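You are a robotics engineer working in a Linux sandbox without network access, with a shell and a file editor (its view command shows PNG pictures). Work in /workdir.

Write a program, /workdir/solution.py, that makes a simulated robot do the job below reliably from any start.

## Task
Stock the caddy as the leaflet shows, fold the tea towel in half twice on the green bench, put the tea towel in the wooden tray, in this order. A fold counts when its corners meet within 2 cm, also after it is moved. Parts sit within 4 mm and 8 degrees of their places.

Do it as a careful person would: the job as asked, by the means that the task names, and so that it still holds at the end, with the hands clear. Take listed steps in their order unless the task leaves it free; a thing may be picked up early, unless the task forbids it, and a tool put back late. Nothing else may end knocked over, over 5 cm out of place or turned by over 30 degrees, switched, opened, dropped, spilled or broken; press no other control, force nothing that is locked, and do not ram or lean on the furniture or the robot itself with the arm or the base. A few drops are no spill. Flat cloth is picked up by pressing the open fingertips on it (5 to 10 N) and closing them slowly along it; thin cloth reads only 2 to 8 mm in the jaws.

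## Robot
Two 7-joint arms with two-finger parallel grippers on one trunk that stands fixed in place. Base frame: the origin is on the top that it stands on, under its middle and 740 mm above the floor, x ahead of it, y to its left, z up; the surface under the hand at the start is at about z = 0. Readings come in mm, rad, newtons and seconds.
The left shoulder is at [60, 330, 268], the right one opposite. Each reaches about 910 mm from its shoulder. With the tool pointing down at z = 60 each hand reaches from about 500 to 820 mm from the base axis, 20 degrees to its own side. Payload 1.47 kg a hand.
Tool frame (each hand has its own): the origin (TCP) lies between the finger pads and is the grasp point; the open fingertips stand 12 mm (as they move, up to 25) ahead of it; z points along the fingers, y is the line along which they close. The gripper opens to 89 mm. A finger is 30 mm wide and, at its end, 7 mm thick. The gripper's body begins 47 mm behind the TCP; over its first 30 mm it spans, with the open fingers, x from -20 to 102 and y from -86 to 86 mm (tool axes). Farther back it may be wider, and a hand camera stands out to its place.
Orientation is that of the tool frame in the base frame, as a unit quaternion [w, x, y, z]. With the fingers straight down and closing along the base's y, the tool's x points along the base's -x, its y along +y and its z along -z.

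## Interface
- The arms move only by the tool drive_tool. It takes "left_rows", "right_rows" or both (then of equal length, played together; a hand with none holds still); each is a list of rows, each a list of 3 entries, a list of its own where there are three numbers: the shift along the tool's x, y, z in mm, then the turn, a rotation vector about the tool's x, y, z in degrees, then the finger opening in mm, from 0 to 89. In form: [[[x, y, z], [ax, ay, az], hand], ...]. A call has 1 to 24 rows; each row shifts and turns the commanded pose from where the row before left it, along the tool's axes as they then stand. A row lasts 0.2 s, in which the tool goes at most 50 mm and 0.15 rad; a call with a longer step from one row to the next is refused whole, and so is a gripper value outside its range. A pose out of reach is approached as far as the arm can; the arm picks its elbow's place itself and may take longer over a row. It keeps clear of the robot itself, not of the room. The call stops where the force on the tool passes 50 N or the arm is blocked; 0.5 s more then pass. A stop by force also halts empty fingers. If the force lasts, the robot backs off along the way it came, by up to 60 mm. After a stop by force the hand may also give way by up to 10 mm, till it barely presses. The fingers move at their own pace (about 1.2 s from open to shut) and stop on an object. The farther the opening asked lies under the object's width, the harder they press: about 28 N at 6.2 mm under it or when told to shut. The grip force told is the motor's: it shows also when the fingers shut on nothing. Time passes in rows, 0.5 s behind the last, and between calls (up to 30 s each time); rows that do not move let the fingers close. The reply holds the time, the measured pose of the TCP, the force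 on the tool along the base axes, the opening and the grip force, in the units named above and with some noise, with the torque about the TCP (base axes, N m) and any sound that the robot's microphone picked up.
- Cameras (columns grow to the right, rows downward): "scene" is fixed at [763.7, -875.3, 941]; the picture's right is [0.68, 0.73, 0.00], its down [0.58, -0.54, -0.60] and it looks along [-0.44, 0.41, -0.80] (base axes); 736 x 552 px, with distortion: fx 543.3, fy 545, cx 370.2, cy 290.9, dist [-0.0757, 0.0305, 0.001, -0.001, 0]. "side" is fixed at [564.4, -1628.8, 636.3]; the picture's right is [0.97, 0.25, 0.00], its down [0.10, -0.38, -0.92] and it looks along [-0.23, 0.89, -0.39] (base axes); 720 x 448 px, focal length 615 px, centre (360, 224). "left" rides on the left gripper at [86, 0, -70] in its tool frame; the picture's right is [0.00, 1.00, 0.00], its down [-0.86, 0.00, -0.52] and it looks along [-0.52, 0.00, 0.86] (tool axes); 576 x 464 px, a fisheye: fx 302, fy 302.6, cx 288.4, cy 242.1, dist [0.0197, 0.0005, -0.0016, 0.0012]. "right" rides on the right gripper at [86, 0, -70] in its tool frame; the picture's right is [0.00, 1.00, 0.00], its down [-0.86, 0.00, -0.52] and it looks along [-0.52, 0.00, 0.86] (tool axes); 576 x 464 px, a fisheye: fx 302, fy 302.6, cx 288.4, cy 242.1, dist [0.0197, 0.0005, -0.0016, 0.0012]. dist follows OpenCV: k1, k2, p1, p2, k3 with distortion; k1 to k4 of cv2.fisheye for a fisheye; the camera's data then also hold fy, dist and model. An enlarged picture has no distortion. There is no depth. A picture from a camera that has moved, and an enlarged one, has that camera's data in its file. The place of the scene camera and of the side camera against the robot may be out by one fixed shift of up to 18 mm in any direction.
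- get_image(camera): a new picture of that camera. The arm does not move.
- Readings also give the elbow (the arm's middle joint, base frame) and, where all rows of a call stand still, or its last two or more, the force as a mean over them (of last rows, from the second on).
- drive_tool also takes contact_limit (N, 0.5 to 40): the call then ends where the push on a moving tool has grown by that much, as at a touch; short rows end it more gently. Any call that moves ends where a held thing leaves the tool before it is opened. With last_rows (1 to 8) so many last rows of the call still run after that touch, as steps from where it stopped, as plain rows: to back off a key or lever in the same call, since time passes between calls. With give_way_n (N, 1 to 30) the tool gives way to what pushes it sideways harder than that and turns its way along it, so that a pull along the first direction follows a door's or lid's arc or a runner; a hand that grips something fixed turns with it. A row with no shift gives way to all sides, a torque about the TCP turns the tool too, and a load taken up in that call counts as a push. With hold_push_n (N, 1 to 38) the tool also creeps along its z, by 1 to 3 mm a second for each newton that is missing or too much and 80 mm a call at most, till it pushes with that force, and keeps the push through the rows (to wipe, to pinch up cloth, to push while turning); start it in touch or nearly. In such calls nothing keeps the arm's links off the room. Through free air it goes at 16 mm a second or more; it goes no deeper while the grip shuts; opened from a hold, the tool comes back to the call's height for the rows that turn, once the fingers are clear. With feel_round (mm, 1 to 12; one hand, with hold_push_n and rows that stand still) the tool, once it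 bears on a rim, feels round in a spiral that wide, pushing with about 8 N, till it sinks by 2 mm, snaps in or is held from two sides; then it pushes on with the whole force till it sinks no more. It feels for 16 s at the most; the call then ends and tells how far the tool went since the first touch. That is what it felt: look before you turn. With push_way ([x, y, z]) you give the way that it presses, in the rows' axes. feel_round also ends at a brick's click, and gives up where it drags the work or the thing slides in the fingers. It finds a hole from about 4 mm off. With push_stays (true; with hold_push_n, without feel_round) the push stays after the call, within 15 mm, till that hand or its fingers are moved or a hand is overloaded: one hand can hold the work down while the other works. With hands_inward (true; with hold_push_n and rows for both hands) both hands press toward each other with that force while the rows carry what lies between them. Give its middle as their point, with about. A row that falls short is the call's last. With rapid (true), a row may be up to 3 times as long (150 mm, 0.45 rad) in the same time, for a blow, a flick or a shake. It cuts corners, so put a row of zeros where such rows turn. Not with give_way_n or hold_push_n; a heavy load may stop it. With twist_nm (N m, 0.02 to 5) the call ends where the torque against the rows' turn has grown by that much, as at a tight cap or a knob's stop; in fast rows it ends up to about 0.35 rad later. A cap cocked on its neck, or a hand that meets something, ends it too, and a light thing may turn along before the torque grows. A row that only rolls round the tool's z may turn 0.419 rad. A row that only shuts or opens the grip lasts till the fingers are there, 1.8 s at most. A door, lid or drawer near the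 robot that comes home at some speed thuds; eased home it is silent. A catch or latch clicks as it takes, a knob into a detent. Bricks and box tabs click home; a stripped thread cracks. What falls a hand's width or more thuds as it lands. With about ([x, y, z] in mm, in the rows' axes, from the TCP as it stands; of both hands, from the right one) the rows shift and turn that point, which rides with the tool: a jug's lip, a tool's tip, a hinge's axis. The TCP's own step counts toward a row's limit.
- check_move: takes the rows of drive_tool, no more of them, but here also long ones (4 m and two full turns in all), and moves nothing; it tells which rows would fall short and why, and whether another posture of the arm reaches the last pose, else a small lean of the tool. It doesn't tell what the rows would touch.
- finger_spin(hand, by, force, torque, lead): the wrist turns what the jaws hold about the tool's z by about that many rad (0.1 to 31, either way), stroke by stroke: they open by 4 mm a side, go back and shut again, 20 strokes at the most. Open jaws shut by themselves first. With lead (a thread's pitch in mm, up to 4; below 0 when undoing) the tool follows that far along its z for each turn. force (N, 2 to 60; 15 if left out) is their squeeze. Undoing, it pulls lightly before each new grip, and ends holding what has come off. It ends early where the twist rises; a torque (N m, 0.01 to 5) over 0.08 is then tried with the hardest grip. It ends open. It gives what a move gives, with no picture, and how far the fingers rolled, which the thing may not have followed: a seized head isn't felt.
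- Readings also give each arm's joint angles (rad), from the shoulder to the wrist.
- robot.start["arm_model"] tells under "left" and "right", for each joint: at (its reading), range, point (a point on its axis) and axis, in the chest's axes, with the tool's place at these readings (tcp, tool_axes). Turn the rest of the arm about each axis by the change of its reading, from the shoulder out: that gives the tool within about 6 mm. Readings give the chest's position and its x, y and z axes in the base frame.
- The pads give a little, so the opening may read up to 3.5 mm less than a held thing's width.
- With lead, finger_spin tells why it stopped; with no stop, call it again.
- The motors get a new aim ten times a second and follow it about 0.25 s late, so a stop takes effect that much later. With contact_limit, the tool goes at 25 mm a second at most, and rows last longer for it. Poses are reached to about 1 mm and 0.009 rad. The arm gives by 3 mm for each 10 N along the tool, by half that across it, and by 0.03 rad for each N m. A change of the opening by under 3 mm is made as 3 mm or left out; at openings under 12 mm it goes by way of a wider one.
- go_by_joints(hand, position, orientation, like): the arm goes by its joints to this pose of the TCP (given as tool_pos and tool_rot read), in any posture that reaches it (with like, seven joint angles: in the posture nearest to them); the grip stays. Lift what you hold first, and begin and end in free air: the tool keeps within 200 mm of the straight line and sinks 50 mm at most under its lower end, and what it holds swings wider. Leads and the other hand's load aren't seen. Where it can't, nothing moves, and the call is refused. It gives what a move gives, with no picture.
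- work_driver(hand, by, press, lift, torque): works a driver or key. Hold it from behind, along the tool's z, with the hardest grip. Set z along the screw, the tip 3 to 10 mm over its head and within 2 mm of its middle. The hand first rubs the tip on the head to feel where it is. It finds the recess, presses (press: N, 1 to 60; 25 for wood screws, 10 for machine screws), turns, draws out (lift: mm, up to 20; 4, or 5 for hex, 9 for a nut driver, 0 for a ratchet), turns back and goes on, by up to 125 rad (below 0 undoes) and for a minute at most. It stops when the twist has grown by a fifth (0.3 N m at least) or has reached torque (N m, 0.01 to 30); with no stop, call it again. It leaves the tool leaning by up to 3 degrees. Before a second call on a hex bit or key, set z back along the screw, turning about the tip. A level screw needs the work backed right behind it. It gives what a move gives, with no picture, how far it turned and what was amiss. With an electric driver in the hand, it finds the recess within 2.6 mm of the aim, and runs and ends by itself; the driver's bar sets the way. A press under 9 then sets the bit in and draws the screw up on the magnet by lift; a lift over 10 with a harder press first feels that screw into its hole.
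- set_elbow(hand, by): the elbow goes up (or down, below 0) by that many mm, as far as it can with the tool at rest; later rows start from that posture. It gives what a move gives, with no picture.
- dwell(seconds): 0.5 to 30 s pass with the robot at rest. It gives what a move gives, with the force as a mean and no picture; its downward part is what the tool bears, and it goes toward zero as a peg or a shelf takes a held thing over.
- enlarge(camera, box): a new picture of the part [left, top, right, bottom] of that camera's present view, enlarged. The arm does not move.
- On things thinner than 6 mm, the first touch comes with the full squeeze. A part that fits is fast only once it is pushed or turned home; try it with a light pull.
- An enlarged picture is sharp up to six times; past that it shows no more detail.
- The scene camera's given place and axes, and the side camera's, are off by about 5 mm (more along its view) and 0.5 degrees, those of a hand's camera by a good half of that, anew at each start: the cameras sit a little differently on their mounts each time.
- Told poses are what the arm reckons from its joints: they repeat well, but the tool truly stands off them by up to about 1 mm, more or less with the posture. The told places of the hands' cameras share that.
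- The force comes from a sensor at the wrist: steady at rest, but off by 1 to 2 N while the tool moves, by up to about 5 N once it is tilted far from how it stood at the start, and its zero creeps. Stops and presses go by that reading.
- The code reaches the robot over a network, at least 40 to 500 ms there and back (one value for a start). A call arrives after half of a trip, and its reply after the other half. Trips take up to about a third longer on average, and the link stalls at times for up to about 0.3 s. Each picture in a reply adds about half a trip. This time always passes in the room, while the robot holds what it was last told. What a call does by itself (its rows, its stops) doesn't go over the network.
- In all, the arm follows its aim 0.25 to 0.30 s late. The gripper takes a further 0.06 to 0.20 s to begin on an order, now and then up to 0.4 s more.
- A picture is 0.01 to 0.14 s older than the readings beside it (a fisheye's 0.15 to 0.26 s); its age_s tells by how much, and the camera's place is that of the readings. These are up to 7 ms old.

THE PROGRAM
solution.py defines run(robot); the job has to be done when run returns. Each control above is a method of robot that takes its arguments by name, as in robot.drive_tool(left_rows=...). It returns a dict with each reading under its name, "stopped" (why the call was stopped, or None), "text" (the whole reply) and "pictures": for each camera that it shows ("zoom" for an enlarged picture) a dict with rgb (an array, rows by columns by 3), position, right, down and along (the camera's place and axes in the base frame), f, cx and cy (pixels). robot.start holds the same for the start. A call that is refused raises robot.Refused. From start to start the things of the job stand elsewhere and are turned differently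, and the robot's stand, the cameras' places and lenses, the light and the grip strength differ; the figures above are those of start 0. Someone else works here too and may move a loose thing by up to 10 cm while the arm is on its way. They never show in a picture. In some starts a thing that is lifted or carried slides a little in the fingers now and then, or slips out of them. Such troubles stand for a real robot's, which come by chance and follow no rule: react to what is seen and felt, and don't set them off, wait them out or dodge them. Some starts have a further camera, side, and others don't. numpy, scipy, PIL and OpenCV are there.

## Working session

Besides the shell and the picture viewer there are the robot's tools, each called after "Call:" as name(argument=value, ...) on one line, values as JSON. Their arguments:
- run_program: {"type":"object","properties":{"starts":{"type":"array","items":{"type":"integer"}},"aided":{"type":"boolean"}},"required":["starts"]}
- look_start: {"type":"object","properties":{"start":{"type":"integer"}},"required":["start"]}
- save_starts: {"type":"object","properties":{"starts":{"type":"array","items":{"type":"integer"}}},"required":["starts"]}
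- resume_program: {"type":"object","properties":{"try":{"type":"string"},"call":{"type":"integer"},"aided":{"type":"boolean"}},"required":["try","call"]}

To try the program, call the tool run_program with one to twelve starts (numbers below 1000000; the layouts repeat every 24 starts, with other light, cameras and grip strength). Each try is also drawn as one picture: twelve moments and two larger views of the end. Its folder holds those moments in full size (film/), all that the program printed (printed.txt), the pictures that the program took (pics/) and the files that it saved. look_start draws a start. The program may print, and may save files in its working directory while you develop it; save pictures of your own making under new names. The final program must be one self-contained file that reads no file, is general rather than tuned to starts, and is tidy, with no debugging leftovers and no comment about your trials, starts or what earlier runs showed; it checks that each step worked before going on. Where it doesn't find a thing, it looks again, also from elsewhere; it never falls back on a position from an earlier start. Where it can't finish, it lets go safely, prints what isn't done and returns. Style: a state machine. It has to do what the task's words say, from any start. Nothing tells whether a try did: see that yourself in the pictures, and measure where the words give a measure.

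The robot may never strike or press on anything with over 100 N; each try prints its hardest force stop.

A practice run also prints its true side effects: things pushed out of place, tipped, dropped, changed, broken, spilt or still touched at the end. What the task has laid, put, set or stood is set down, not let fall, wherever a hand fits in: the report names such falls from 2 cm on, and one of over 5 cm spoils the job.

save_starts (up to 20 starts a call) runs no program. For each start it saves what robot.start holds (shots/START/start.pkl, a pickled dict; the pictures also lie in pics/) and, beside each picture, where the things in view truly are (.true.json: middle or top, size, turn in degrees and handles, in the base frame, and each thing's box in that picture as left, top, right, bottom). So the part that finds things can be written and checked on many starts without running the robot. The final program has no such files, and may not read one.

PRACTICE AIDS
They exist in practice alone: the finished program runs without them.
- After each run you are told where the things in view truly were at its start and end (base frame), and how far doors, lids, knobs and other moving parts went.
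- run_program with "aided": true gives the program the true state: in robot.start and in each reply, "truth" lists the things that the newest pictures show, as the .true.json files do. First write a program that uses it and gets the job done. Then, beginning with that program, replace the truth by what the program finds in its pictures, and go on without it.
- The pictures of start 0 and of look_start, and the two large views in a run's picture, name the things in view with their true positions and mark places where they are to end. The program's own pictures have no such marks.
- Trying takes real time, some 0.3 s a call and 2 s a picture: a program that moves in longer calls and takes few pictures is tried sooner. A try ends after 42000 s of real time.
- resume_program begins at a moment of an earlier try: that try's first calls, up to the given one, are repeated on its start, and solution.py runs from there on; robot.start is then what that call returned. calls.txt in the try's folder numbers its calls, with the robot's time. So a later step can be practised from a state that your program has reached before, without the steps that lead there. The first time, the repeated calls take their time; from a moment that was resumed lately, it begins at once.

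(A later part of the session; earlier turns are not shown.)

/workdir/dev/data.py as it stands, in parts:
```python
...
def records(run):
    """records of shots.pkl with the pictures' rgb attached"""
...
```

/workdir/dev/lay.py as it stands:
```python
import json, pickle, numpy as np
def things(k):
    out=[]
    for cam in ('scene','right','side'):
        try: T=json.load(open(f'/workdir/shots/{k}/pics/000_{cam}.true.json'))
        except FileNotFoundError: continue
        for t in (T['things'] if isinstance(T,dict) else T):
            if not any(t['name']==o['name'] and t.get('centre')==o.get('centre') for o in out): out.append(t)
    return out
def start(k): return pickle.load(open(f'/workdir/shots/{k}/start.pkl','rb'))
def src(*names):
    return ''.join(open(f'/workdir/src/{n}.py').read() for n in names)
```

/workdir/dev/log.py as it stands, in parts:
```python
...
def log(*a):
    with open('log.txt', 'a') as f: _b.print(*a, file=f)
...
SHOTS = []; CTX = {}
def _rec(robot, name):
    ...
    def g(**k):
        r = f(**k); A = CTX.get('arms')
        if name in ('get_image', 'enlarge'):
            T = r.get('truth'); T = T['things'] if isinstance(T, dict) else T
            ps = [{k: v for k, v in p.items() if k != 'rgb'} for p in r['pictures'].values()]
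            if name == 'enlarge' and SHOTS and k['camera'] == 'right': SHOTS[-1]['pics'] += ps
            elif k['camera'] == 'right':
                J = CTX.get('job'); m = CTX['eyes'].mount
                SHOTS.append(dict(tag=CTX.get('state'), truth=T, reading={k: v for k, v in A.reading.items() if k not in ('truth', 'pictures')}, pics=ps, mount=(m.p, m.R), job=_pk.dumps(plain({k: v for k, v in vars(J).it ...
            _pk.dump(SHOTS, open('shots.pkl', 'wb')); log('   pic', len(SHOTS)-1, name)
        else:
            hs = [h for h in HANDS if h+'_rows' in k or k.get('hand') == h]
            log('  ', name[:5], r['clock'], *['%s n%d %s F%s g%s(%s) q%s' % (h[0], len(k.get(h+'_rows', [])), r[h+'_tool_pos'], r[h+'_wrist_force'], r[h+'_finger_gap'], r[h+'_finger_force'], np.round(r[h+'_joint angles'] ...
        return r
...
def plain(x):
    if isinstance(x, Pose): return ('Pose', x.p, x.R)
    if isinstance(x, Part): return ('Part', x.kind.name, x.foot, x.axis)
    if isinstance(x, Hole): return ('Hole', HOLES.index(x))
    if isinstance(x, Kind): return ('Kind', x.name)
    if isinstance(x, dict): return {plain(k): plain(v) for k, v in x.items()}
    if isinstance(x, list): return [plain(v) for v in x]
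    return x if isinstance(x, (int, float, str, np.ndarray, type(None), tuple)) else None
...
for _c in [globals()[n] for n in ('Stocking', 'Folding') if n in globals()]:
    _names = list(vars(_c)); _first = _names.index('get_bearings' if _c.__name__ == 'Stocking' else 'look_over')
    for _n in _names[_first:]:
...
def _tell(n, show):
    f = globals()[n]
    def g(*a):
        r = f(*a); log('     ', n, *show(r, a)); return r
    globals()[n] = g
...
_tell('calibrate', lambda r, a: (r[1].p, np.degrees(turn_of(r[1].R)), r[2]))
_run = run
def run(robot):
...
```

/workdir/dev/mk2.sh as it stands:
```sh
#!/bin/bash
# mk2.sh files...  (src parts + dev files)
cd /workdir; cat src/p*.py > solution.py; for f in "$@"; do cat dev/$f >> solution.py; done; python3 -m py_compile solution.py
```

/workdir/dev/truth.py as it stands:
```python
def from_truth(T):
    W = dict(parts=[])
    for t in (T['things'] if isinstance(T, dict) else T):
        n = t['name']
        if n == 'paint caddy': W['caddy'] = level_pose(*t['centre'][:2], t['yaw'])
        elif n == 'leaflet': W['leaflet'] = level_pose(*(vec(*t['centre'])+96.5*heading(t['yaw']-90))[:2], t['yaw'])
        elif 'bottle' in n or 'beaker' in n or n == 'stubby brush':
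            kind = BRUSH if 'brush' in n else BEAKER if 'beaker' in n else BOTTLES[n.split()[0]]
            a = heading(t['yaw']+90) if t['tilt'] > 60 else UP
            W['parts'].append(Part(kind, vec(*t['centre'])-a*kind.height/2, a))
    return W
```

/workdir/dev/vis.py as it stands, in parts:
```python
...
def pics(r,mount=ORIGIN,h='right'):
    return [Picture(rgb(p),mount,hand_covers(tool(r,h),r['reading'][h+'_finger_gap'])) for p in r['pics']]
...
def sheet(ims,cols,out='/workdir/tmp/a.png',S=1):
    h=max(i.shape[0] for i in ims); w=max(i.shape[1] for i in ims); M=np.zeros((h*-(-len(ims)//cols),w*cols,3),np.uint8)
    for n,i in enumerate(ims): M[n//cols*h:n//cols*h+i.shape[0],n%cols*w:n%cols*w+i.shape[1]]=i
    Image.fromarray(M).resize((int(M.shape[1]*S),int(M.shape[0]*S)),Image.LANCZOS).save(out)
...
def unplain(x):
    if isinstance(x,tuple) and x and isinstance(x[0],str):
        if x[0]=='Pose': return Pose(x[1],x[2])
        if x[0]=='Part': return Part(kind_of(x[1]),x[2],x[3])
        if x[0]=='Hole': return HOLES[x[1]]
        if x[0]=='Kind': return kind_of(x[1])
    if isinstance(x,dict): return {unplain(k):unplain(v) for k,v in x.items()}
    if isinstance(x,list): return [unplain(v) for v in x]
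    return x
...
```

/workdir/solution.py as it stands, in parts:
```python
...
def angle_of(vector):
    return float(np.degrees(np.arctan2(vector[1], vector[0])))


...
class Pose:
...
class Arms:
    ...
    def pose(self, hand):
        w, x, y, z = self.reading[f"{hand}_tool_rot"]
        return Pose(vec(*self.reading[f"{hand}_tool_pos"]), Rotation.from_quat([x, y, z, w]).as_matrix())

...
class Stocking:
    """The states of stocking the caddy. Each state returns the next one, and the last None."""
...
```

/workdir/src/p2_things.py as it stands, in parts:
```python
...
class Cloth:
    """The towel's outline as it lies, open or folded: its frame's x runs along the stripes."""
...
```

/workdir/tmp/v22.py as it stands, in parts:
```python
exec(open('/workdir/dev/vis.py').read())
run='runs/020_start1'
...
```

View /workdir/tmp/a.png

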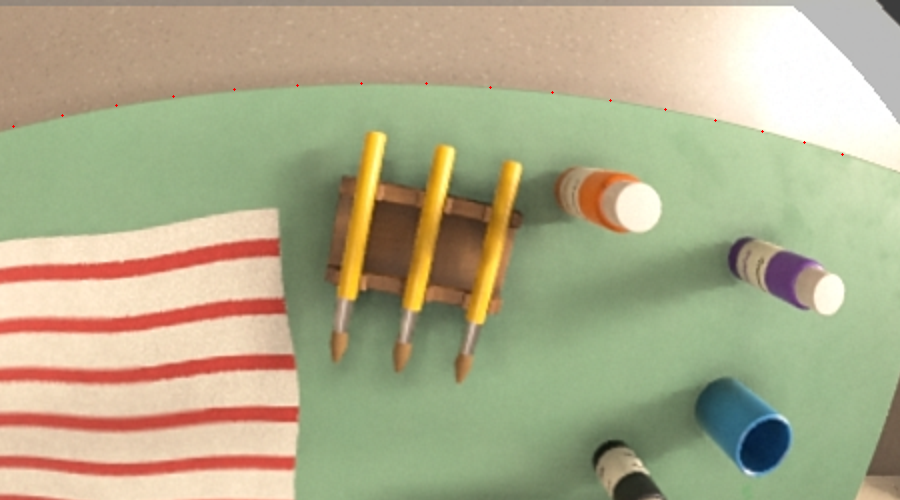

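```bash
cd /workdir && python3 - <<'EOF'
s=open('dev/log.py').read()
s=s.replace("""_pk.dump(SHOTS, open('shots.pkl', 'wb')); log('   pic', len(SHOTS)-1, name)""",
"""_pk.dump(SHOTS, open('shots.pkl', 'wb')); log('   pic', len(SHOTS)-1, name, k['camera'])
            for t in T or []:
                if t['name'] == 'tea towel' and type(CTX.get('job')).__name__ == 'Folding':
                    c = np.array(t['own_corners']); d = np.linalg.norm(c[:, None]-c[None], axis=2)
                    log('     TOWEL', c.round().astype(int).tolist(), 'd01 %.0f d23 %.0f max %.0f' % (d[0, 1], d[2, 3], d.max()), 'top', t['top_z'], t['centre'])""")
s=s.replace("""    if isinstance(x, Hole):""","""    if isinstance(x, Cloth): return ('Cloth', x.pose.p, x.pose.R, x.size)
    if isinstance(x, Hole):""")
s=s.replace("else 'look_over')","else 'begin')").replace("'kinematics', 'way')","'kinematics', 'way', 'fixtures')")
s=s.replace("_run = run","""_pz = lambda p: p and (p.p, round(angle_of(p.R[:, 0]), 1))
_tell('find_front_edge', lambda r, a: (_pz(r),))
_tell('find_tray', lambda r, a: (_pz(r[0]), '%.2f' % r[1]))
_tell('fit_tray', lambda r, a: (_pz(r[0]), '%.2f' % r[1]))
_tell('fit_towel', lambda r, a: (_pz(r[0].pose), r[0].size, '%.2f' % r[1]))
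_tell('find_towel', lambda r, a: (bool(r),))
_tell('find_near_end', lambda r, a: (_pz(r[0]), '%.2f' % r[1]))
_run = run""")
open('dev/log.py','w').write(s)
s=open('dev/vis.py').read()
s=s.replace("        if x[0]=='Hole'","        if x[0]=='Cloth': return Cloth(Pose(x[1],x[2]),x[3])\n        if x[0]=='Hole'")
open('dev/vis.py','w').write(s)
EOF
cat > dev/towel.py <<'EOF'

# ---- dev: towel only
Stocking.read_leaflet = lambda self: None
EOF
dev/mk2.sh towel.py log.py; tail -3 solution.py
```

```text
_run = run
def run(robot):
    _run(Spy(robot)); log('## END')
```

Call:
run_program(starts=[1,3,9,11], aided=true)

```text
start 1: the program ran to its end; ended at 55 s after 25 calls; force stops 0; side effects: none; picture: runs/021_start1/film.png
truly, at the start (base frame, mm): paint caddy middle [147.0, -657.0, 23.0], turned 92.0 degrees; rinsing beaker middle [303.0, -824.0, 35.0], turned 66.0 degrees; purple paint bottle middle [423.0, -820.0, 50.0], turned -157.0 degrees; orange paint bottle middle [456.0, -681.0, 50.0], turned -160.0 degrees; black paint bottle middle [254.0, -734.0, 50.0], turned -140.0 degrees; stubby brush middle [398.0, -617.0, 22.0], turned 79.0 degrees; stubby brush middle [406.0, -576.0, 22.0], turned 79.0 degrees; stubby brush middle [414.0, -534.0, 22.0], turned 79.0 degrees; tea towel middle [300.0, -306.0, 1.0], its own corners [[449.0, -121.0, 1.0], [166.0, -119.0, 1.0], [157.0, -482.0, 1.0], [441.0, -484.0, 1.0]], 100% lying open; green bench top [170.0, -280.0, 0.0], turned 90.0 degrees; towel tray top [320.0, 10.0, 5.0], turned 90.0 degrees; wooden tray middle [320.0, 10.0, 15.0], turned 90.0 degrees; leaflet middle [-40.0, -644.0, 133.0], turned 94.0 degrees
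truly, at the end (base frame, mm): paint caddy middle [147.0, -657.0, 23.0], turned 92.0 degrees; rinsing beaker middle [303.0, -824.0, 35.0], turned 66.0 degrees; purple paint bottle middle [423.0, -820.0, 50.0], turned -157.0 degrees; orange paint bottle middle [456.0, -681.0, 50.0], turned -160.0 degrees; black paint bottle middle [254.0, -734.0, 50.0], turned -140.0 degrees; stubby brush middle [398.0, -617.0, 22.0], turned 79.0 degrees; stubby brush middle [406.0, -576.0, 22.0], turned 79.0 degrees; stubby brush middle [414.0, -534.0, 22.0], turned 79.0 degrees; tea towel middle [300.0, -306.0, 1.0], its own corners [[449.0, -121.0, 1.0], [166.0, -119.0, 1.0], [157.0, -482.0, 1.0], [441.0, -484.0, 1.0]], 100% lying open; green bench top [170.0, -280.0, 0.0], turned 90.0 degrees; towel tray top [320.0, 10.0, 5.0], turned 90.0 degrees; brush rest middle [416.0, -578.0, 12.0], turned 79.0 degrees; wooden tray middle [320.0, 10.0, 15.0], turned 90.0 degrees; leaflet middle [-40.0, -644.0, 133.0], turned 94.0 degrees

start 3: the program ran to its end; ended at 43 s after 25 calls; force stops 0; side effects: none; picture: runs/021_start3/film.png
truly, at the start (base frame, mm): paint caddy middle [192.0, -643.0, 23.0], turned 87.0 degrees; rinsing beaker middle [372.0, -759.0, 35.0], turned 86.0 degrees; purple paint bottle middle [477.0, -761.0, 50.0], turned -157.0 degrees; orange paint bottle middle [310.0, -605.0, 50.0], turned 165.0 degrees; black paint bottle middle [353.0, -672.0, 50.0], turned -164.0 degrees; stubby brush middle [444.0, -601.0, 22.0], turned 111.0 degrees; stubby brush middle [429.0, -562.0, 22.0], turned 111.0 degrees; stubby brush middle [414.0, -522.0, 22.0], turned 111.0 degrees; tea towel middle [300.0, -306.0, 1.0], its own corners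 [[449.0, -121.0, 1.0], [166.0, -119.0, 1.0], [157.0, -482.0, 1.0], [440.0, -485.0, 1.0]], 100% lying open; green bench top [170.0, -280.0, 0.0], turned 90.0 degrees; towel tray top [320.0, 10.0, 5.0], turned 90.0 degrees; leaflet middle [-11.0, -643.0, 133.0], turned 98.0 degrees; wooden tray middle [320.0, 10.0, 15.0], turned 90.0 degrees
truly, at the end (base frame, mm): paint caddy middle [192.0, -643.0, 23.0], turned 87.0 degrees; rinsing beaker middle [372.0, -759.0, 35.0], turned 86.0 degrees; purple paint bottle middle [477.0, -761.0, 50.0], turned -157.0 degrees; orange paint bottle middle [310.0, -605.0, 50.0], turned 165.0 degrees; black paint bottle middle [353.0, -672.0, 50.0], turned -164.0 degrees; stubby brush middle [444.0, -601.0, 22.0], turned 111.0 degrees; stubby brush middle [429.0, -562.0, 22.0], turned 111.0 degrees; stubby brush middle [414.0, -522.0, 22.0], turned 111.0 degrees; tea towel middle [300.0, -306.0, 1.0], its own corners [[449.0, -121.0, 1.0], [166.0, -119.0, 1.0], [157.0, -482.0, 1.0], [440.0, -485.0, 1.0]], 100% lying open; green bench top [170.0, -280.0, 0.0], turned 90.0 degrees; towel tray top [320.0, 10.0, 5.0], turned 90.0 degrees; wooden tray middle [320.0, 10.0, 15.0], turned 90.0 degrees; brush rest middle [439.0, -558.0, 12.0], turned 111.0 degrees

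start 9: the program ran to its end; ended at 149 s after 62 calls; force stops 0; side effects: none; picture: runs/021_start9/film.png
truly, at the start (base frame, mm): paint caddy middle [178.0, -684.0, 23.0], turned 83.0 degrees; rinsing beaker middle [354.0, -740.0, 35.0], turned 63.0 degrees; purple paint bottle middle [305.0, -844.0, 50.0], turned -164.0 degrees; orange paint bottle middle [434.0, -734.0, 50.0], turned 160.0 degrees; black paint bottle middle [291.0, -612.0, 50.0], turned -154.0 degrees; stubby brush middle [407.0, -618.0, 22.0], turned 68.0 degrees; stubby brush middle [422.0, -579.0, 22.0], turned 68.0 degrees; stubby brush middle [438.0, -540.0, 22.0], turned 68.0 degrees; tea towel middle [300.0, -306.0, 1.0], its own corners [[449.0, -121.0, 1.0], [166.0, -119.0, 1.0], [157.0, -482.0, 1.0], [440.0, -485.0, 1.0]], 100% lying open; green bench top [170.0, -280.0, 0.0], turned 90.0 degrees; towel tray top [320.0, 10.0, 5.0], turned 90.0 degrees; leaflet middle [-30.0, -638.0, 133.0], turned 84.0 degrees; wooden tray middle [320.0, 10.0, 15.0], turned 90.0 degrees
truly, at the end (base frame, mm): paint caddy middle [178.0, -684.0, 23.0], turned 83.0 degrees; rinsing beaker middle [354.0, -740.0, 35.0], turned 63.0 degrees; purple paint bottle middle [305.0, -844.0, 50.0], turned -164.0 degrees; orange paint bottle middle [434.0, -734.0, 50.0], turned 160.0 degrees; black paint bottle middle [291.0, -612.0, 50.0], turned -154.0 degrees; stubby brush middle [407.0, -618.0, 22.0], turned 68.0 degrees; stubby brush middle [422.0, -579.0, 22.0], turned 68.0 degrees; stubby brush middle [438.0, -540.0, 22.0], turned 68.0 degrees; tea towel middle [323.0, 8.0, 12.0], its own corners [[222.0, -64.0, 6.0], [233.0, -64.0, 9.0], [255.0, -8.0, 6.0], [244.0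, -59.0, 6.0]], 27% lying open; green bench top [170.0, -280.0, 0.0], turned 90.0 degrees; towel tray top [320.0, 10.0, 5.0], turned 90.0 degrees; wooden tray middle [320.0, 10.0, 15.0], turned 90.0 degrees

start 11: the program ran to its end; ended at 145 s after 62 calls; force stops 0; side effects: none; picture: runs/021_start11/film.png
truly, at the start (base frame, mm): paint caddy middle [218.0, -646.0, 23.0], turned 94.0 degrees; rinsing beaker middle [217.0, -836.0, 35.0], turned 80.0 degrees; purple paint bottle middle [400.0, -755.0, 50.0], turned -169.0 degrees; orange paint bottle middle [473.0, -705.0, 50.0], turned -171.0 degrees; black paint bottle middle [339.0, -705.0, 50.0], turned -173.0 degrees; stubby brush middle [406.0, -637.0, 22.0], turned 102.0 degrees; stubby brush middle [398.0, -596.0, 22.0], turned 102.0 degrees; stubby brush middle [389.0, -555.0, 22.0], turned 102.0 degrees; tea towel middle [300.0, -306.0, 1.0], its own corners [[449.0, -121.0, 1.0], [166.0, -119.0, 1.0], [157.0, -482.0, 1.0], [440.0, -485.0, 1.0]], 100% lying open; green bench top [170.0, -280.0, 0.0], turned 90.0 degrees; towel tray top [320.0, 10.0, 5.0], turned 90.0 degrees; leaflet middle [2.0, -726.0, 133.0], turned 80.0 degrees; wooden tray middle [320.0, 10.0, 15.0], turned 90.0 degrees
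truly, at the end (base frame, mm): paint caddy middle [218.0, -646.0, 23.0], turned 94.0 degrees; rinsing beaker middle [217.0, -836.0, 35.0], turned 80.0 degrees; purple paint bottle middle [400.0, -755.0, 50.0], turned -169.0 degrees; orange paint bottle middle [473.0, -705.0, 50.0], turned -171.0 degrees; black paint bottle middle [339.0, -705.0, 50.0], turned -173.0 degrees; stubby brush middle [406.0, -637.0, 22.0], turned 102.0 degrees; stubby brush middle [398.0, -596.0, 22.0], turned 102.0 degrees; stubby brush middle [389.0, -555.0, 22.0], turned 102.0 degrees; tea towel middle [340.0, 9.0, 10.0], its own corners [[240.0, -58.0, 6.0], [257.0, -50.0, 11.0], [252.0, -52.0, 6.0], [259.0, -62.0, 8.0]], 26% lying open; green bench top [170.0, -280.0, 0.0], turned 90.0 degrees; towel tray top [320.0, 10.0, 5.0], turned 90.0 degrees; wooden tray middle [320.0, 10.0, 15.0], turned 90.0 degrees
```

```bash
cd /workdir; grep -vE '^   (drive|go_by|pic)' runs/021_start1/log.txt | grep -v fit_caddy | cut -c1-200 | head -50; echo; sed -n '/>> begin/,$p' runs/021_start9/log.txt | cut -c1-220
```

```text
>> get_bearings 0.0 
      calibrate [ 5.33  0.47 -0.85] [-0.19  0.22 -0.08] 0.9660023446658851
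>> read_leaflet 22.9 
>> begin 22.9 
>> look_over 25.8 
     TOWEL [[449, -121, 1], [166, -119, 1], [157, -482, 1], [441, -484, 1]] d01 283 d23 284 max 464 top 3.0 [300.0, -306.0, 1.0]
      find_front_edge (array([517.81,   0.  ,   0.  ]), 0.3)
      fit_tray (array([319.3 ,  -0.04,  -0.  ]), 0.5) 0.46
      find_tray (array([319.3 ,  -0.04,  -0.  ]), 0.5) 0.46
      fit_towel (array([ 299.68, -310.3 ,    2.  ]), 88.5) [362.15 277.25] 0.59
      find_towel True
>> pinch 29.4 
     TOWEL [[449, -121, 1], [166, -119, 1], [157, -482, 1], [441, -484, 1]] d01 283 d23 284 max 464 top 3.0 [300.0, -306.0, 1.0]
      fit_towel (array([ 298.74, -309.72,    2.  ]), 88.8) [362.15 277.25] 0.29
## PRINT pinch: the towel is no longer where it was seen
>> recover 40.2 
>> look_over 46.8 
## PRINT look_over: there is no way to a lookout
>> recover 46.8 
>> look_over 48.1 
## PRINT look_over: there is no way to a lookout
>> recover 48.1 
>> look_over 49.4 
## PRINT look_over: there is no way to a lookout
>> recover 49.4 
>> look_over 50.7 
## PRINT look_over: there is no way to a lookout
>> recover 50.7 
>> look_over 52.0 
## PRINT look_over: there is no way to a lookout
>> recover 52.0 
>> look_over 53.3 
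## PRINT look_over: there is no way to a lookout
>> recover 53.3 
## PRINT Not done: the tea towel is not folded twice and in the tray.
## END

>> begin 24.9 
   go_by 27.8 r n0 [370.2, -689.4, 339.4] F[0.1, -0.3, 0.0] g88.9(0.0) q[-0.8, 0.0, -0.1, 1.7, -0.1, 1.5, -0.8]  
>> look_over 27.8 
   drive 31.6 r n15 [397.5, -278.9, 330.6] F[0.0, -0.2, 0.0] g88.9(0.0) q[-0.6, -0.6, 0.5, 2.2, 0.3, 1.5, -0.1]  
   pic 3 get_image right
     TOWEL [[449, -121, 1], [166, -119, 1], [157, -482, 1], [440, -485, 1]] d01 283 d23 283 max 464 top 3.0 [300.0, -306.0, 1.0]
      find_front_edge (array([517.65,   0.  ,   0.  ]), 0.0)
      fit_tray (array([323.82,   4.26,  -0.  ]), 0.2) 0.59
      find_tray (array([323.82,   4.26,  -0.  ]), 0.2) 0.59
      fit_towel (array([ 299.34, -308.33,    2.  ]), 88.5) [362.28 277.65] 0.52
      find_towel True
>> pinch 31.6 
   drive 36.6 r n15 [336.7, -444.2, 132.2] F[-0.1, -0.2, 0.0] g49.9(0.1) q[-0.4, -0.5, -0.0, 2.8, -0.0, 0.8, -1.9]  
   go_by 38.4 r n0 [337.1, -444.3, 132.5] F[0.5, -0.1, 0.2] g49.9(0.0) q[0.4, -0.6, -0.8, 2.7, -0.5, 0.9, -1.5]  
   drive 42.6 l n17 [343.4, -173.2, 130.3] F[0.1, 0.3, -0.2] g49.9(0.1) q[1.1, 0.5, 0.0, 1.7, -0.0, 1.0, 2.6]  
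   pic 4 get_image right
     TOWEL [[449, -121, 1], [166, -119, 1], [157, -482, 1], [440, -485, 1]] d01 283 d23 283 max 464 top 3.0 [300.0, -306.0, 1.0]
      fit_towel (array([ 301.3 , -306.06,    2.  ]), 87.7) [362.28 277.65] 0.43
   drive 44.8 l n4 [311.7, -172.3, 32.8] F[0.2, 0.3, 0.0] g49.9(0.0) q[1.1, 0.6, 0.0, 1.9, -0.0, 0.7, 2.7] r n4 [301.3, -440.8, 32.1] F[-0.1, 0.1, 0.6] g49.9(0.1) q[0.4, -0.3, -1.0, 2.9, -0.6, 0.5, -1.5]  
   drive 45.9 l n2 [312.3, -171.2, 24.1] F[-0.1, 0.0, 1.0] g49.9(0.0) q[1.1, 0.6, 0.0, 1.9, -0.0, 0.7, 2.6] r n2 [302.2, -441.3, 24.4] F[0.5, 0.6, 3.6] g49.9(0.1) q[0.4, -0.3, -1.0, 2.9, -0.6, 0.4, -1.5]  
   drive 52.2 l n15 [311.8, -173.8, 25.7] F[-2.1, -0.2, 7.1] g2.0(26.6) q[1.1, 0.6, 0.0, 1.9, -0.0, 0.7, 2.6] r n15 [303.1, -442.0, 26.2] F[-3.2, 2.0, 15.8] g2.0(27.7) q[0.4, -0.3, -1.0, 2.9, -0.6, 0.4, -1.5]  
   drive 53.3 l n2 [312.3, -171.8, 34.5] F[0.0, -0.6, -0.1] g2.0(26.9) q[1.1, 0.6, 0.0, 1.9, -0.0, 0.7, 2.6] r n2 [301.6, -441.4, 37.0] F[0.2, 0.9, 0.0] g2.0(28.1) q[0.4, -0.4, -1.0, 2.9, -0.7, 0.5, -1.5]  
>> drape 53.3 
   drive 57.6 l n18 [568.9, -105.1, 154.3] F[-0.4, -0.6, -0.1] g2.0(26.7) q[0.7, 0.7, 0.1, 1.4, -0.0, 1.0, 1.5] r n18 [380.0, -297.8, 155.8] F[0.7, 0.6, -0.7] g2.0(28.0) q[0.5, -0.5, -0.3, 2.7, -0.3, 0.9, -0.4]  
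   drive 62.0 l n17 [502.0, -242.7, 151.1] F[-0.2, 0.3, -0.7] g2.0(26.7) q[0.6, 0.8, 0.3, 1.3, 0.0, 0.8, 0.8] r n17 [232.9, -241.0, 150.5] F[0.8, 0.2, -0.3] g2.0(28.3) q[0.6, -0.6, 0.3, 2.8, -0.2, 1.3, 0.8]  
   drive 65.9 l n15 [502.8, -122.8, 35.6] F[-0.6, -0.2, -0.1] g2.0(27.2) q[0.5, 0.7, 0.3, 1.7, 0.0, 0.5, 0.7] r n15 [232.8, -121.6, 35.3] F[1.3, -0.1, -0.2] g2.0(27.9) q[0.6, -0.1, 0.4, 2.8, -0.2, 0.7, 1.1]  
   drive 67.8 l n3 [503.7, -122.1, 35.4] F[0.2, 0.0, -0.2] g24.0(0.1) q[0.5, 0.7, 0.3, 1.7, 0.0, 0.6, 0.7] r n3 [232.8, -122.4, 36.4] F[0.4, 0.1, -0.1] g24.0(0.0) q[0.6, -0.1, 0.4, 2.8, -0.2, 0.7, 1.1]  
   drive 69.5 l n5 [561.5, -114.9, 134.3] F[-0.4, -0.3, -0.1] g24.0(0.0) q[0.5, 0.7, 0.2, 1.3, -0.1, 1.0, 0.7] r n5 [293.2, -116.6, 135.3] F[0.4, 0.5, 0.2] g24.0(0.0) q[0.5, -0.3, 0.3, 2.6, -0.0, 0.9, 0.8]  
   drive 72.8 l n9 [529.7, 219.9, 230.2] F[0.3, 0.2, 0.0] g24.0(0.0) q[0.1, 0.0, 0.1, 2.0, -0.0, 1.1, 0.2]  
>> look_over 72.8 
   drive 75.6 r n10 [440.5, -170.4, 329.7] F[0.3, 0.0, 0.3] g88.4(0.0) q[0.4, -0.2, -0.0, 2.0, -0.0, 1.4, 0.4]  
   pic 5 get_image right
     TOWEL [[545, -253, -20], [542, -249, -19], [194, -214, 1], [195, -249, 1]] d01 5 d23 35 max 354 top 21.0 [369.0, -181.0, 2.0]
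      find_front_edge (array([518.5,   0. ,   0. ]), 0.1)
      fit_tray (array([323.94,   4.48,  -0.  ]), 0.3) 0.61
      fit_towel (array([ 363.37, -177.33,    4.  ]), -0.2) [352.28 135.64] 0.55
      find_towel True
>> pull_out 75.6 
   drive 80.0 r n15 [522.7, -176.5, 133.9] F[0.3, 0.0, 0.2] g71.5(0.1) q[0.4, 0.3, -0.1, 1.9, 0.1, 1.1, 1.8]  
   drive 81.8 r n5 [540.5, -178.5, 87.0] F[0.1, -0.1, -0.4] g71.5(0.0) q[0.2, 0.9, -0.0, 1.1, 0.2, 1.8, 1.8]  
   pic 6 get_image right
     TOWEL [[545, -253, -20], [542, -249, -19], [194, -214, 1], [195, -249, 1]] d01 5 d23 35 max 354 top 21.0 [369.0, -181.0, 2.0]
   drive 83.8 r n3 [532.1, -176.6, 14.4] F[-0.2, 0.0, -0.2] g71.5(0.0) q[0.3, 1.0, -0.0, 1.2, 0.2, 1.7, 1.7]  
   drive 85.5 r n5 [509.9, -178.8, 15.2] F[0.5, 0.2, -0.4] g71.5(0.1) q[0.3, 0.9, -0.0, 1.4, 0.2, 1.6, 1.7]  
   drive 87.4 r n6 [509.5, -177.4, 48.7] F[0.3, 0.0, -0.4] g71.5(0.1) q[0.3, 0.8, -0.0, 1.4, 0.2, 1.7, 1.7]  
   drive 90.1 r n10 [541.2, -177.6, 30.0] F[-0.1, 0.2, -0.4] g2.9(27.9) q[0.3, 1.0, -0.0, 1.1, 0.2, 1.7, 1.8]  
   drive 93.2 r n12 [677.1, -179.3, 122.1] F[0.1, -0.1, -0.3] g2.9(27.8) q[0.3, 0.7, -0.1, 1.3, 0.1, 1.2, 1.8]  
   drive 96.7 r n13 [482.1, -176.9, 149.3] F[0.1, 0.3, 0.1] g2.9(28.4) q[0.5, -0.1, -0.1, 2.4, -0.1, 0.6, 2.0]  
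>> fold_back 96.7 
   pic 7 get_image right
     TOWEL [[473, -253, 147], [478, -247, 133], [384, -213, 1], [386, -249, 1]] d01 16 d23 36 max 176 top 147.0 [489.0, -180.0, 32.0]
      find_near_end (array([ 378.68, -177.72,    2.  ]), 5.2) 0.93
   drive 100.7 r n13 [386.3, -177.6, 36.3] F[0.3, 0.2, 2.3] g2.9(27.8) q[0.4, 0.0, -0.0, 2.8, -0.7, 0.1, 2.6]  
   drive 102.4 r n3 [385.5, -177.5, 35.0] F[0.3, 0.2, 0.0] g15.6(0.0) q[0.4, 0.0, -0.0, 2.8, -0.8, 0.1, 2.6]  
   drive 104.1 r n5 [366.2, -179.5, 79.9] F[0.2, 0.5, 0.1] g15.6(0.0) q[0.5, -0.3, -0.0, 2.9, -0.4, 0.3, 2.3]  
   drive 105.4 r n2 [366.4, -179.5, 150.1] F[0.2, 0.2, -0.1] g15.6(0.1) q[0.6, -0.5, -0.1, 2.8, -0.3, 0.6, 2.2]  
>> look_over 105.4 
   drive 109.1 r n15 [440.1, -170.4, 330.3] F[0.2, -0.1, 0.5] g88.9(0.1) q[0.9, -0.3, -0.4, 2.0, -0.1, 1.4, 0.5]  
   pic 8 get_image right
     TOWEL [[357, -251, 1], [374, -250, 4], [384, -214, 1], [385, -249, 1]] d01 17 d23 35 max 46 top 26.0 [459.0, -179.0, 5.0]
      find_front_edge (array([518.84,   0.  ,   0.  ]), 0.0)
      fit_tray (array([324.33,   4.26,  -0.  ]), 0.2) 0.62
      fit_towel (array([ 452.72, -175.46,    6.  ]), 1.6) [187.15 134.48] 0.60
      find_towel True
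>> lift_out 109.1 
   drive 113.5 r n15 [525.9, -173.2, 130.6] F[0.1, 0.1, -0.4] g82.1(0.0) q[0.8, 0.4, -0.6, 1.9, 0.3, 1.1, 1.7]  
   drive 115.3 r n5 [540.2, -172.9, 88.7] F[-0.3, 0.2, -0.6] g82.1(0.0) q[0.5, 1.0, -0.4, 1.1, 0.4, 1.9, 1.6]  
   pic 9 get_image right
     TOWEL [[357, -251, 1], [374, -250, 4], [384, -214, 1], [385, -249, 1]] d01 17 d23 35 max 46 top 26.0 [459.0, -179.0, 5.0]
   drive 117.2 r n3 [533.6, -172.9, 15.5] F[0.2, 0.0, -0.2] g82.1(0.0) q[0.5, 1.1, -0.4, 1.2, 0.4, 1.7, 1.6]  
   drive 119.1 r n6 [503.8, -173.6, 15.2] F[0.1, -0.1, -0.4] g82.1(0.0) q[0.5, 0.9, -0.4, 1.4, 0.4, 1.6, 1.6]  
   drive 121.0 r n6 [503.8, -174.5, 49.8] F[0.1, 0.1, -0.3] g82.1(0.0) q[0.5, 0.9, -0.4, 1.4, 0.4, 1.7, 1.6]  
   drive 123.8 r n10 [541.7, -172.6, 30.5] F[0.2, -0.1, 0.4] g4.0(6.0) q[0.5, 1.1, -0.4, 1.1, 0.4, 1.8, 1.6]  
   drive 127.7 r n15 [389.4, -178.1, 234.1] F[0.1, 0.2, -0.5] g4.0(5.4) q[0.9, -0.4, -0.5, 2.4, -0.2, 1.1, 2.1]  
>> lay_in_tray 127.7 
   drive 131.2 r n14 [241.2, 3.9, 229.5] F[0.1, 0.4, -0.4] g4.0(5.2) q[1.2, -0.2, -0.2, 2.3, 0.1, 1.2, 2.5]  
   pic 10 get_image right
     TOWEL [[234, -66, 37], [207, -64, 58], [258, -33, 54], [244, -59, 53]] d01 34 d23 30 max 60 top 232.0 [237.0, 2.0, 138.0]
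      fit_tray (array([323.47,   5.91,  -0.  ]), 0.2) 0.18
      fit_tray (array([313.95,  10.4 ,  -0.  ]), 0.2) 0.46
      find_tray (array([313.95,  10.4 ,  -0.  ]), 0.2) 0.46
>> lay_in_tray 131.2 
   drive 134.3 r n7 [231.3, 10.9, 228.6] F[0.0, 0.3, -0.1] g4.0(6.0) q[1.2, -0.2, -0.2, 2.2, 0.2, 1.2, 2.5]  
   pic 11 get_image right
     TOWEL [[223, -60, 36], [201, -59, 57], [246, -27, 53], [233, -53, 52]] d01 30 d23 29 max 55 top 231.0 [227.0, 8.0, 137.0]
      fit_tray (array([314.17,  10.88,  -0.  ]), 0.2) 0.45
   drive 140.4 r n24 [395.2, 10.8, 60.5] F[-0.1, 0.1, -0.3] g4.0(5.5) q[0.8, 0.7, -0.3, 1.5, 0.5, 1.6, 1.9]  
   drive 142.1 r n3 [395.2, 10.9, 60.3] F[-0.1, 0.0, -0.2] g22.0(0.1) q[0.8, 0.7, -0.3, 1.5, 0.5, 1.6, 1.9]  
   drive 143.8 r n5 [429.8, 10.7, 93.5] F[-0.1, 0.1, -0.1] g22.0(0.1) q[0.8, 0.8, -0.3, 1.3, 0.5, 1.7, 1.9]  
   drive 144.9 r n2 [430.4, 10.8, 163.1] F[-0.2, 0.1, -0.6] g22.0(0.0) q[0.7, 0.7, -0.3, 1.3, 0.5, 1.8, 2.0]  
>> look_over 144.9 
   drive 148.7 r n15 [441.0, -170.1, 330.2] F[0.1, 0.3, 0.0] g88.4(0.1) q[0.7, -0.2, -0.3, 2.0, -0.1, 1.4, 0.4]  
   pic 12 get_image right
     TOWEL [[222, -64, 6], [233, -64, 9], [255, -8, 6], [244, -59, 6]] d01 11 d23 52 max 65 top 31.0 [323.0, 8.0, 12.0]
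      find_front_edge (array([518.31,   0.  ,   0.  ]), 0.0)
      fit_tray (array([314.32,   9.74,  -0.  ]), 0.1) 0.50
      fit_towel (array([311.21,  15.01,   6.  ]), 3.3) [187.24 144.81] 0.65
      find_towel True
## END
```

```bash
cd /workdir && sed -n '/>> begin/,$p' runs/021_start11/log.txt | grep -vE '^   (drive|go_by|pic)' | cut -c1-200; cat > tmp/v23.py <<'EOF'
exec(open('/workdir/dev/vis.py').read())
R=records('runs/021_start9'); R2=records('runs/021_start11')
sheet([pics(R[i])[0].data['rgb'] for i in (3,5,8,12)]+[pics(R2[i])[0].data['rgb'] for i in (5,8)],3)
EOF
python3 tmp/v23.py
```

```text
>> begin 23.9 
>> look_over 26.7 
     TOWEL [[449, -121, 1], [166, -119, 1], [157, -482, 1], [440, -485, 1]] d01 283 d23 283 max 464 top 3.0 [300.0, -306.0, 1.0]
      find_front_edge (array([518.93,   0.  ,   0.  ]), -0.4)
      fit_tray (array([325.99,   5.62,  -0.  ]), -0.5) 0.55
      find_tray (array([325.99,   5.62,  -0.  ]), -0.5) 0.55
      fit_towel (array([ 299.83, -306.36,    2.  ]), 87.9) [361.93 282.1 ] 0.48
      find_towel True
>> pinch 30.5 
     TOWEL [[449, -121, 1], [166, -119, 1], [157, -482, 1], [440, -485, 1]] d01 283 d23 283 max 464 top 3.0 [300.0, -306.0, 1.0]
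      fit_towel (array([ 297.87, -305.52,    2.  ]), 88.5) [361.93 282.1 ] 0.37
>> drape 53.7 
>> look_over 72.0 
     TOWEL [[548, -251, -9], [542, -248, -8], [194, -247, 1], [189, -249, 3]] d01 7 d23 6 max 359 top 13.0 [364.0, -181.0, 2.0]
      find_front_edge (array([517.85,   0.  ,   0.  ]), -0.6)
      fit_tray (array([325.06,   4.04,  -0.  ]), -0.6) 0.56
      fit_towel (array([ 355.74, -177.78,    4.  ]), -1.0) [361.53 136.83] 0.61
      find_towel True
>> pull_out 74.6 
     TOWEL [[548, -251, -9], [542, -248, -8], [194, -247, 1], [189, -249, 3]] d01 7 d23 6 max 359 top 13.0 [364.0, -181.0, 2.0]
>> fold_back 94.9 
     TOWEL [[470, -249, 145], [474, -244, 136], [385, -244, 1], [387, -250, 3]] d01 11 d23 7 max 167 top 145.0 [486.0, -180.0, 28.0]
      find_near_end (array([ 383.07, -182.54,    2.  ]), 4.9) 0.80
>> look_over 103.3 
     TOWEL [[365, -249, 1], [378, -247, 5], [384, -245, 1], [385, -250, 2]] d01 14 d23 5 max 20 top 16.0 [463.0, -179.0, 1.0]
      find_front_edge (array([518.48,   0.  ,   0.  ]), -0.7)
      fit_tray (array([325.76,   2.76,  -0.  ]), -0.7) 0.54
      fit_towel (array([ 454.49, -179.38,    6.  ]), 1.2) [181.84 138.32] 0.55
      find_towel True
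>> lift_out 107.0 
     TOWEL [[365, -249, 1], [378, -247, 5], [384, -245, 1], [385, -250, 2]] d01 14 d23 5 max 20 top 16.0 [463.0, -179.0, 1.0]
>> lay_in_tray 124.6 
     TOWEL [[239, -58, 48], [236, -50, 67], [247, -54, 54], [242, -64, 65]] d01 21 d23 16 max 21 top 228.0 [237.0, 6.0, 145.0]
      fit_tray (array([324.73,   4.12,  -0.  ]), -0.2) 0.15
      fit_tray (array([315.03,   8.48,   0.  ]), -0.4) 0.39
      find_tray (array([315.03,   8.48,   0.  ]), -0.4) 0.39
>> lay_in_tray 128.0 
     TOWEL [[211, -54, 49], [211, -46, 67], [216, -50, 55], [213, -60, 66]] d01 20 d23 15 max 20 top 228.0 [221.0, 11.0, 145.0]
      fit_tray (array([314.41,   8.64,  -0.  ]), -0.4) 0.37
>> look_over 140.9 
     TOWEL [[240, -58, 6], [257, -50, 11], [252, -52, 6], [259, -62, 8]] d01 19 d23 12 max 20 top 31.0 [340.0, 9.0, 10.0]
      find_front_edge (array([518.33,   0.  ,   0.  ]), -0.6)
      fit_tray (array([315.3 ,   8.66,  -0.  ]), -0.9) 0.49
      fit_towel (array([334.99,  11.74,   6.  ]), -0.6) [177.81 145.27] 0.63
      find_towel True
## END
```

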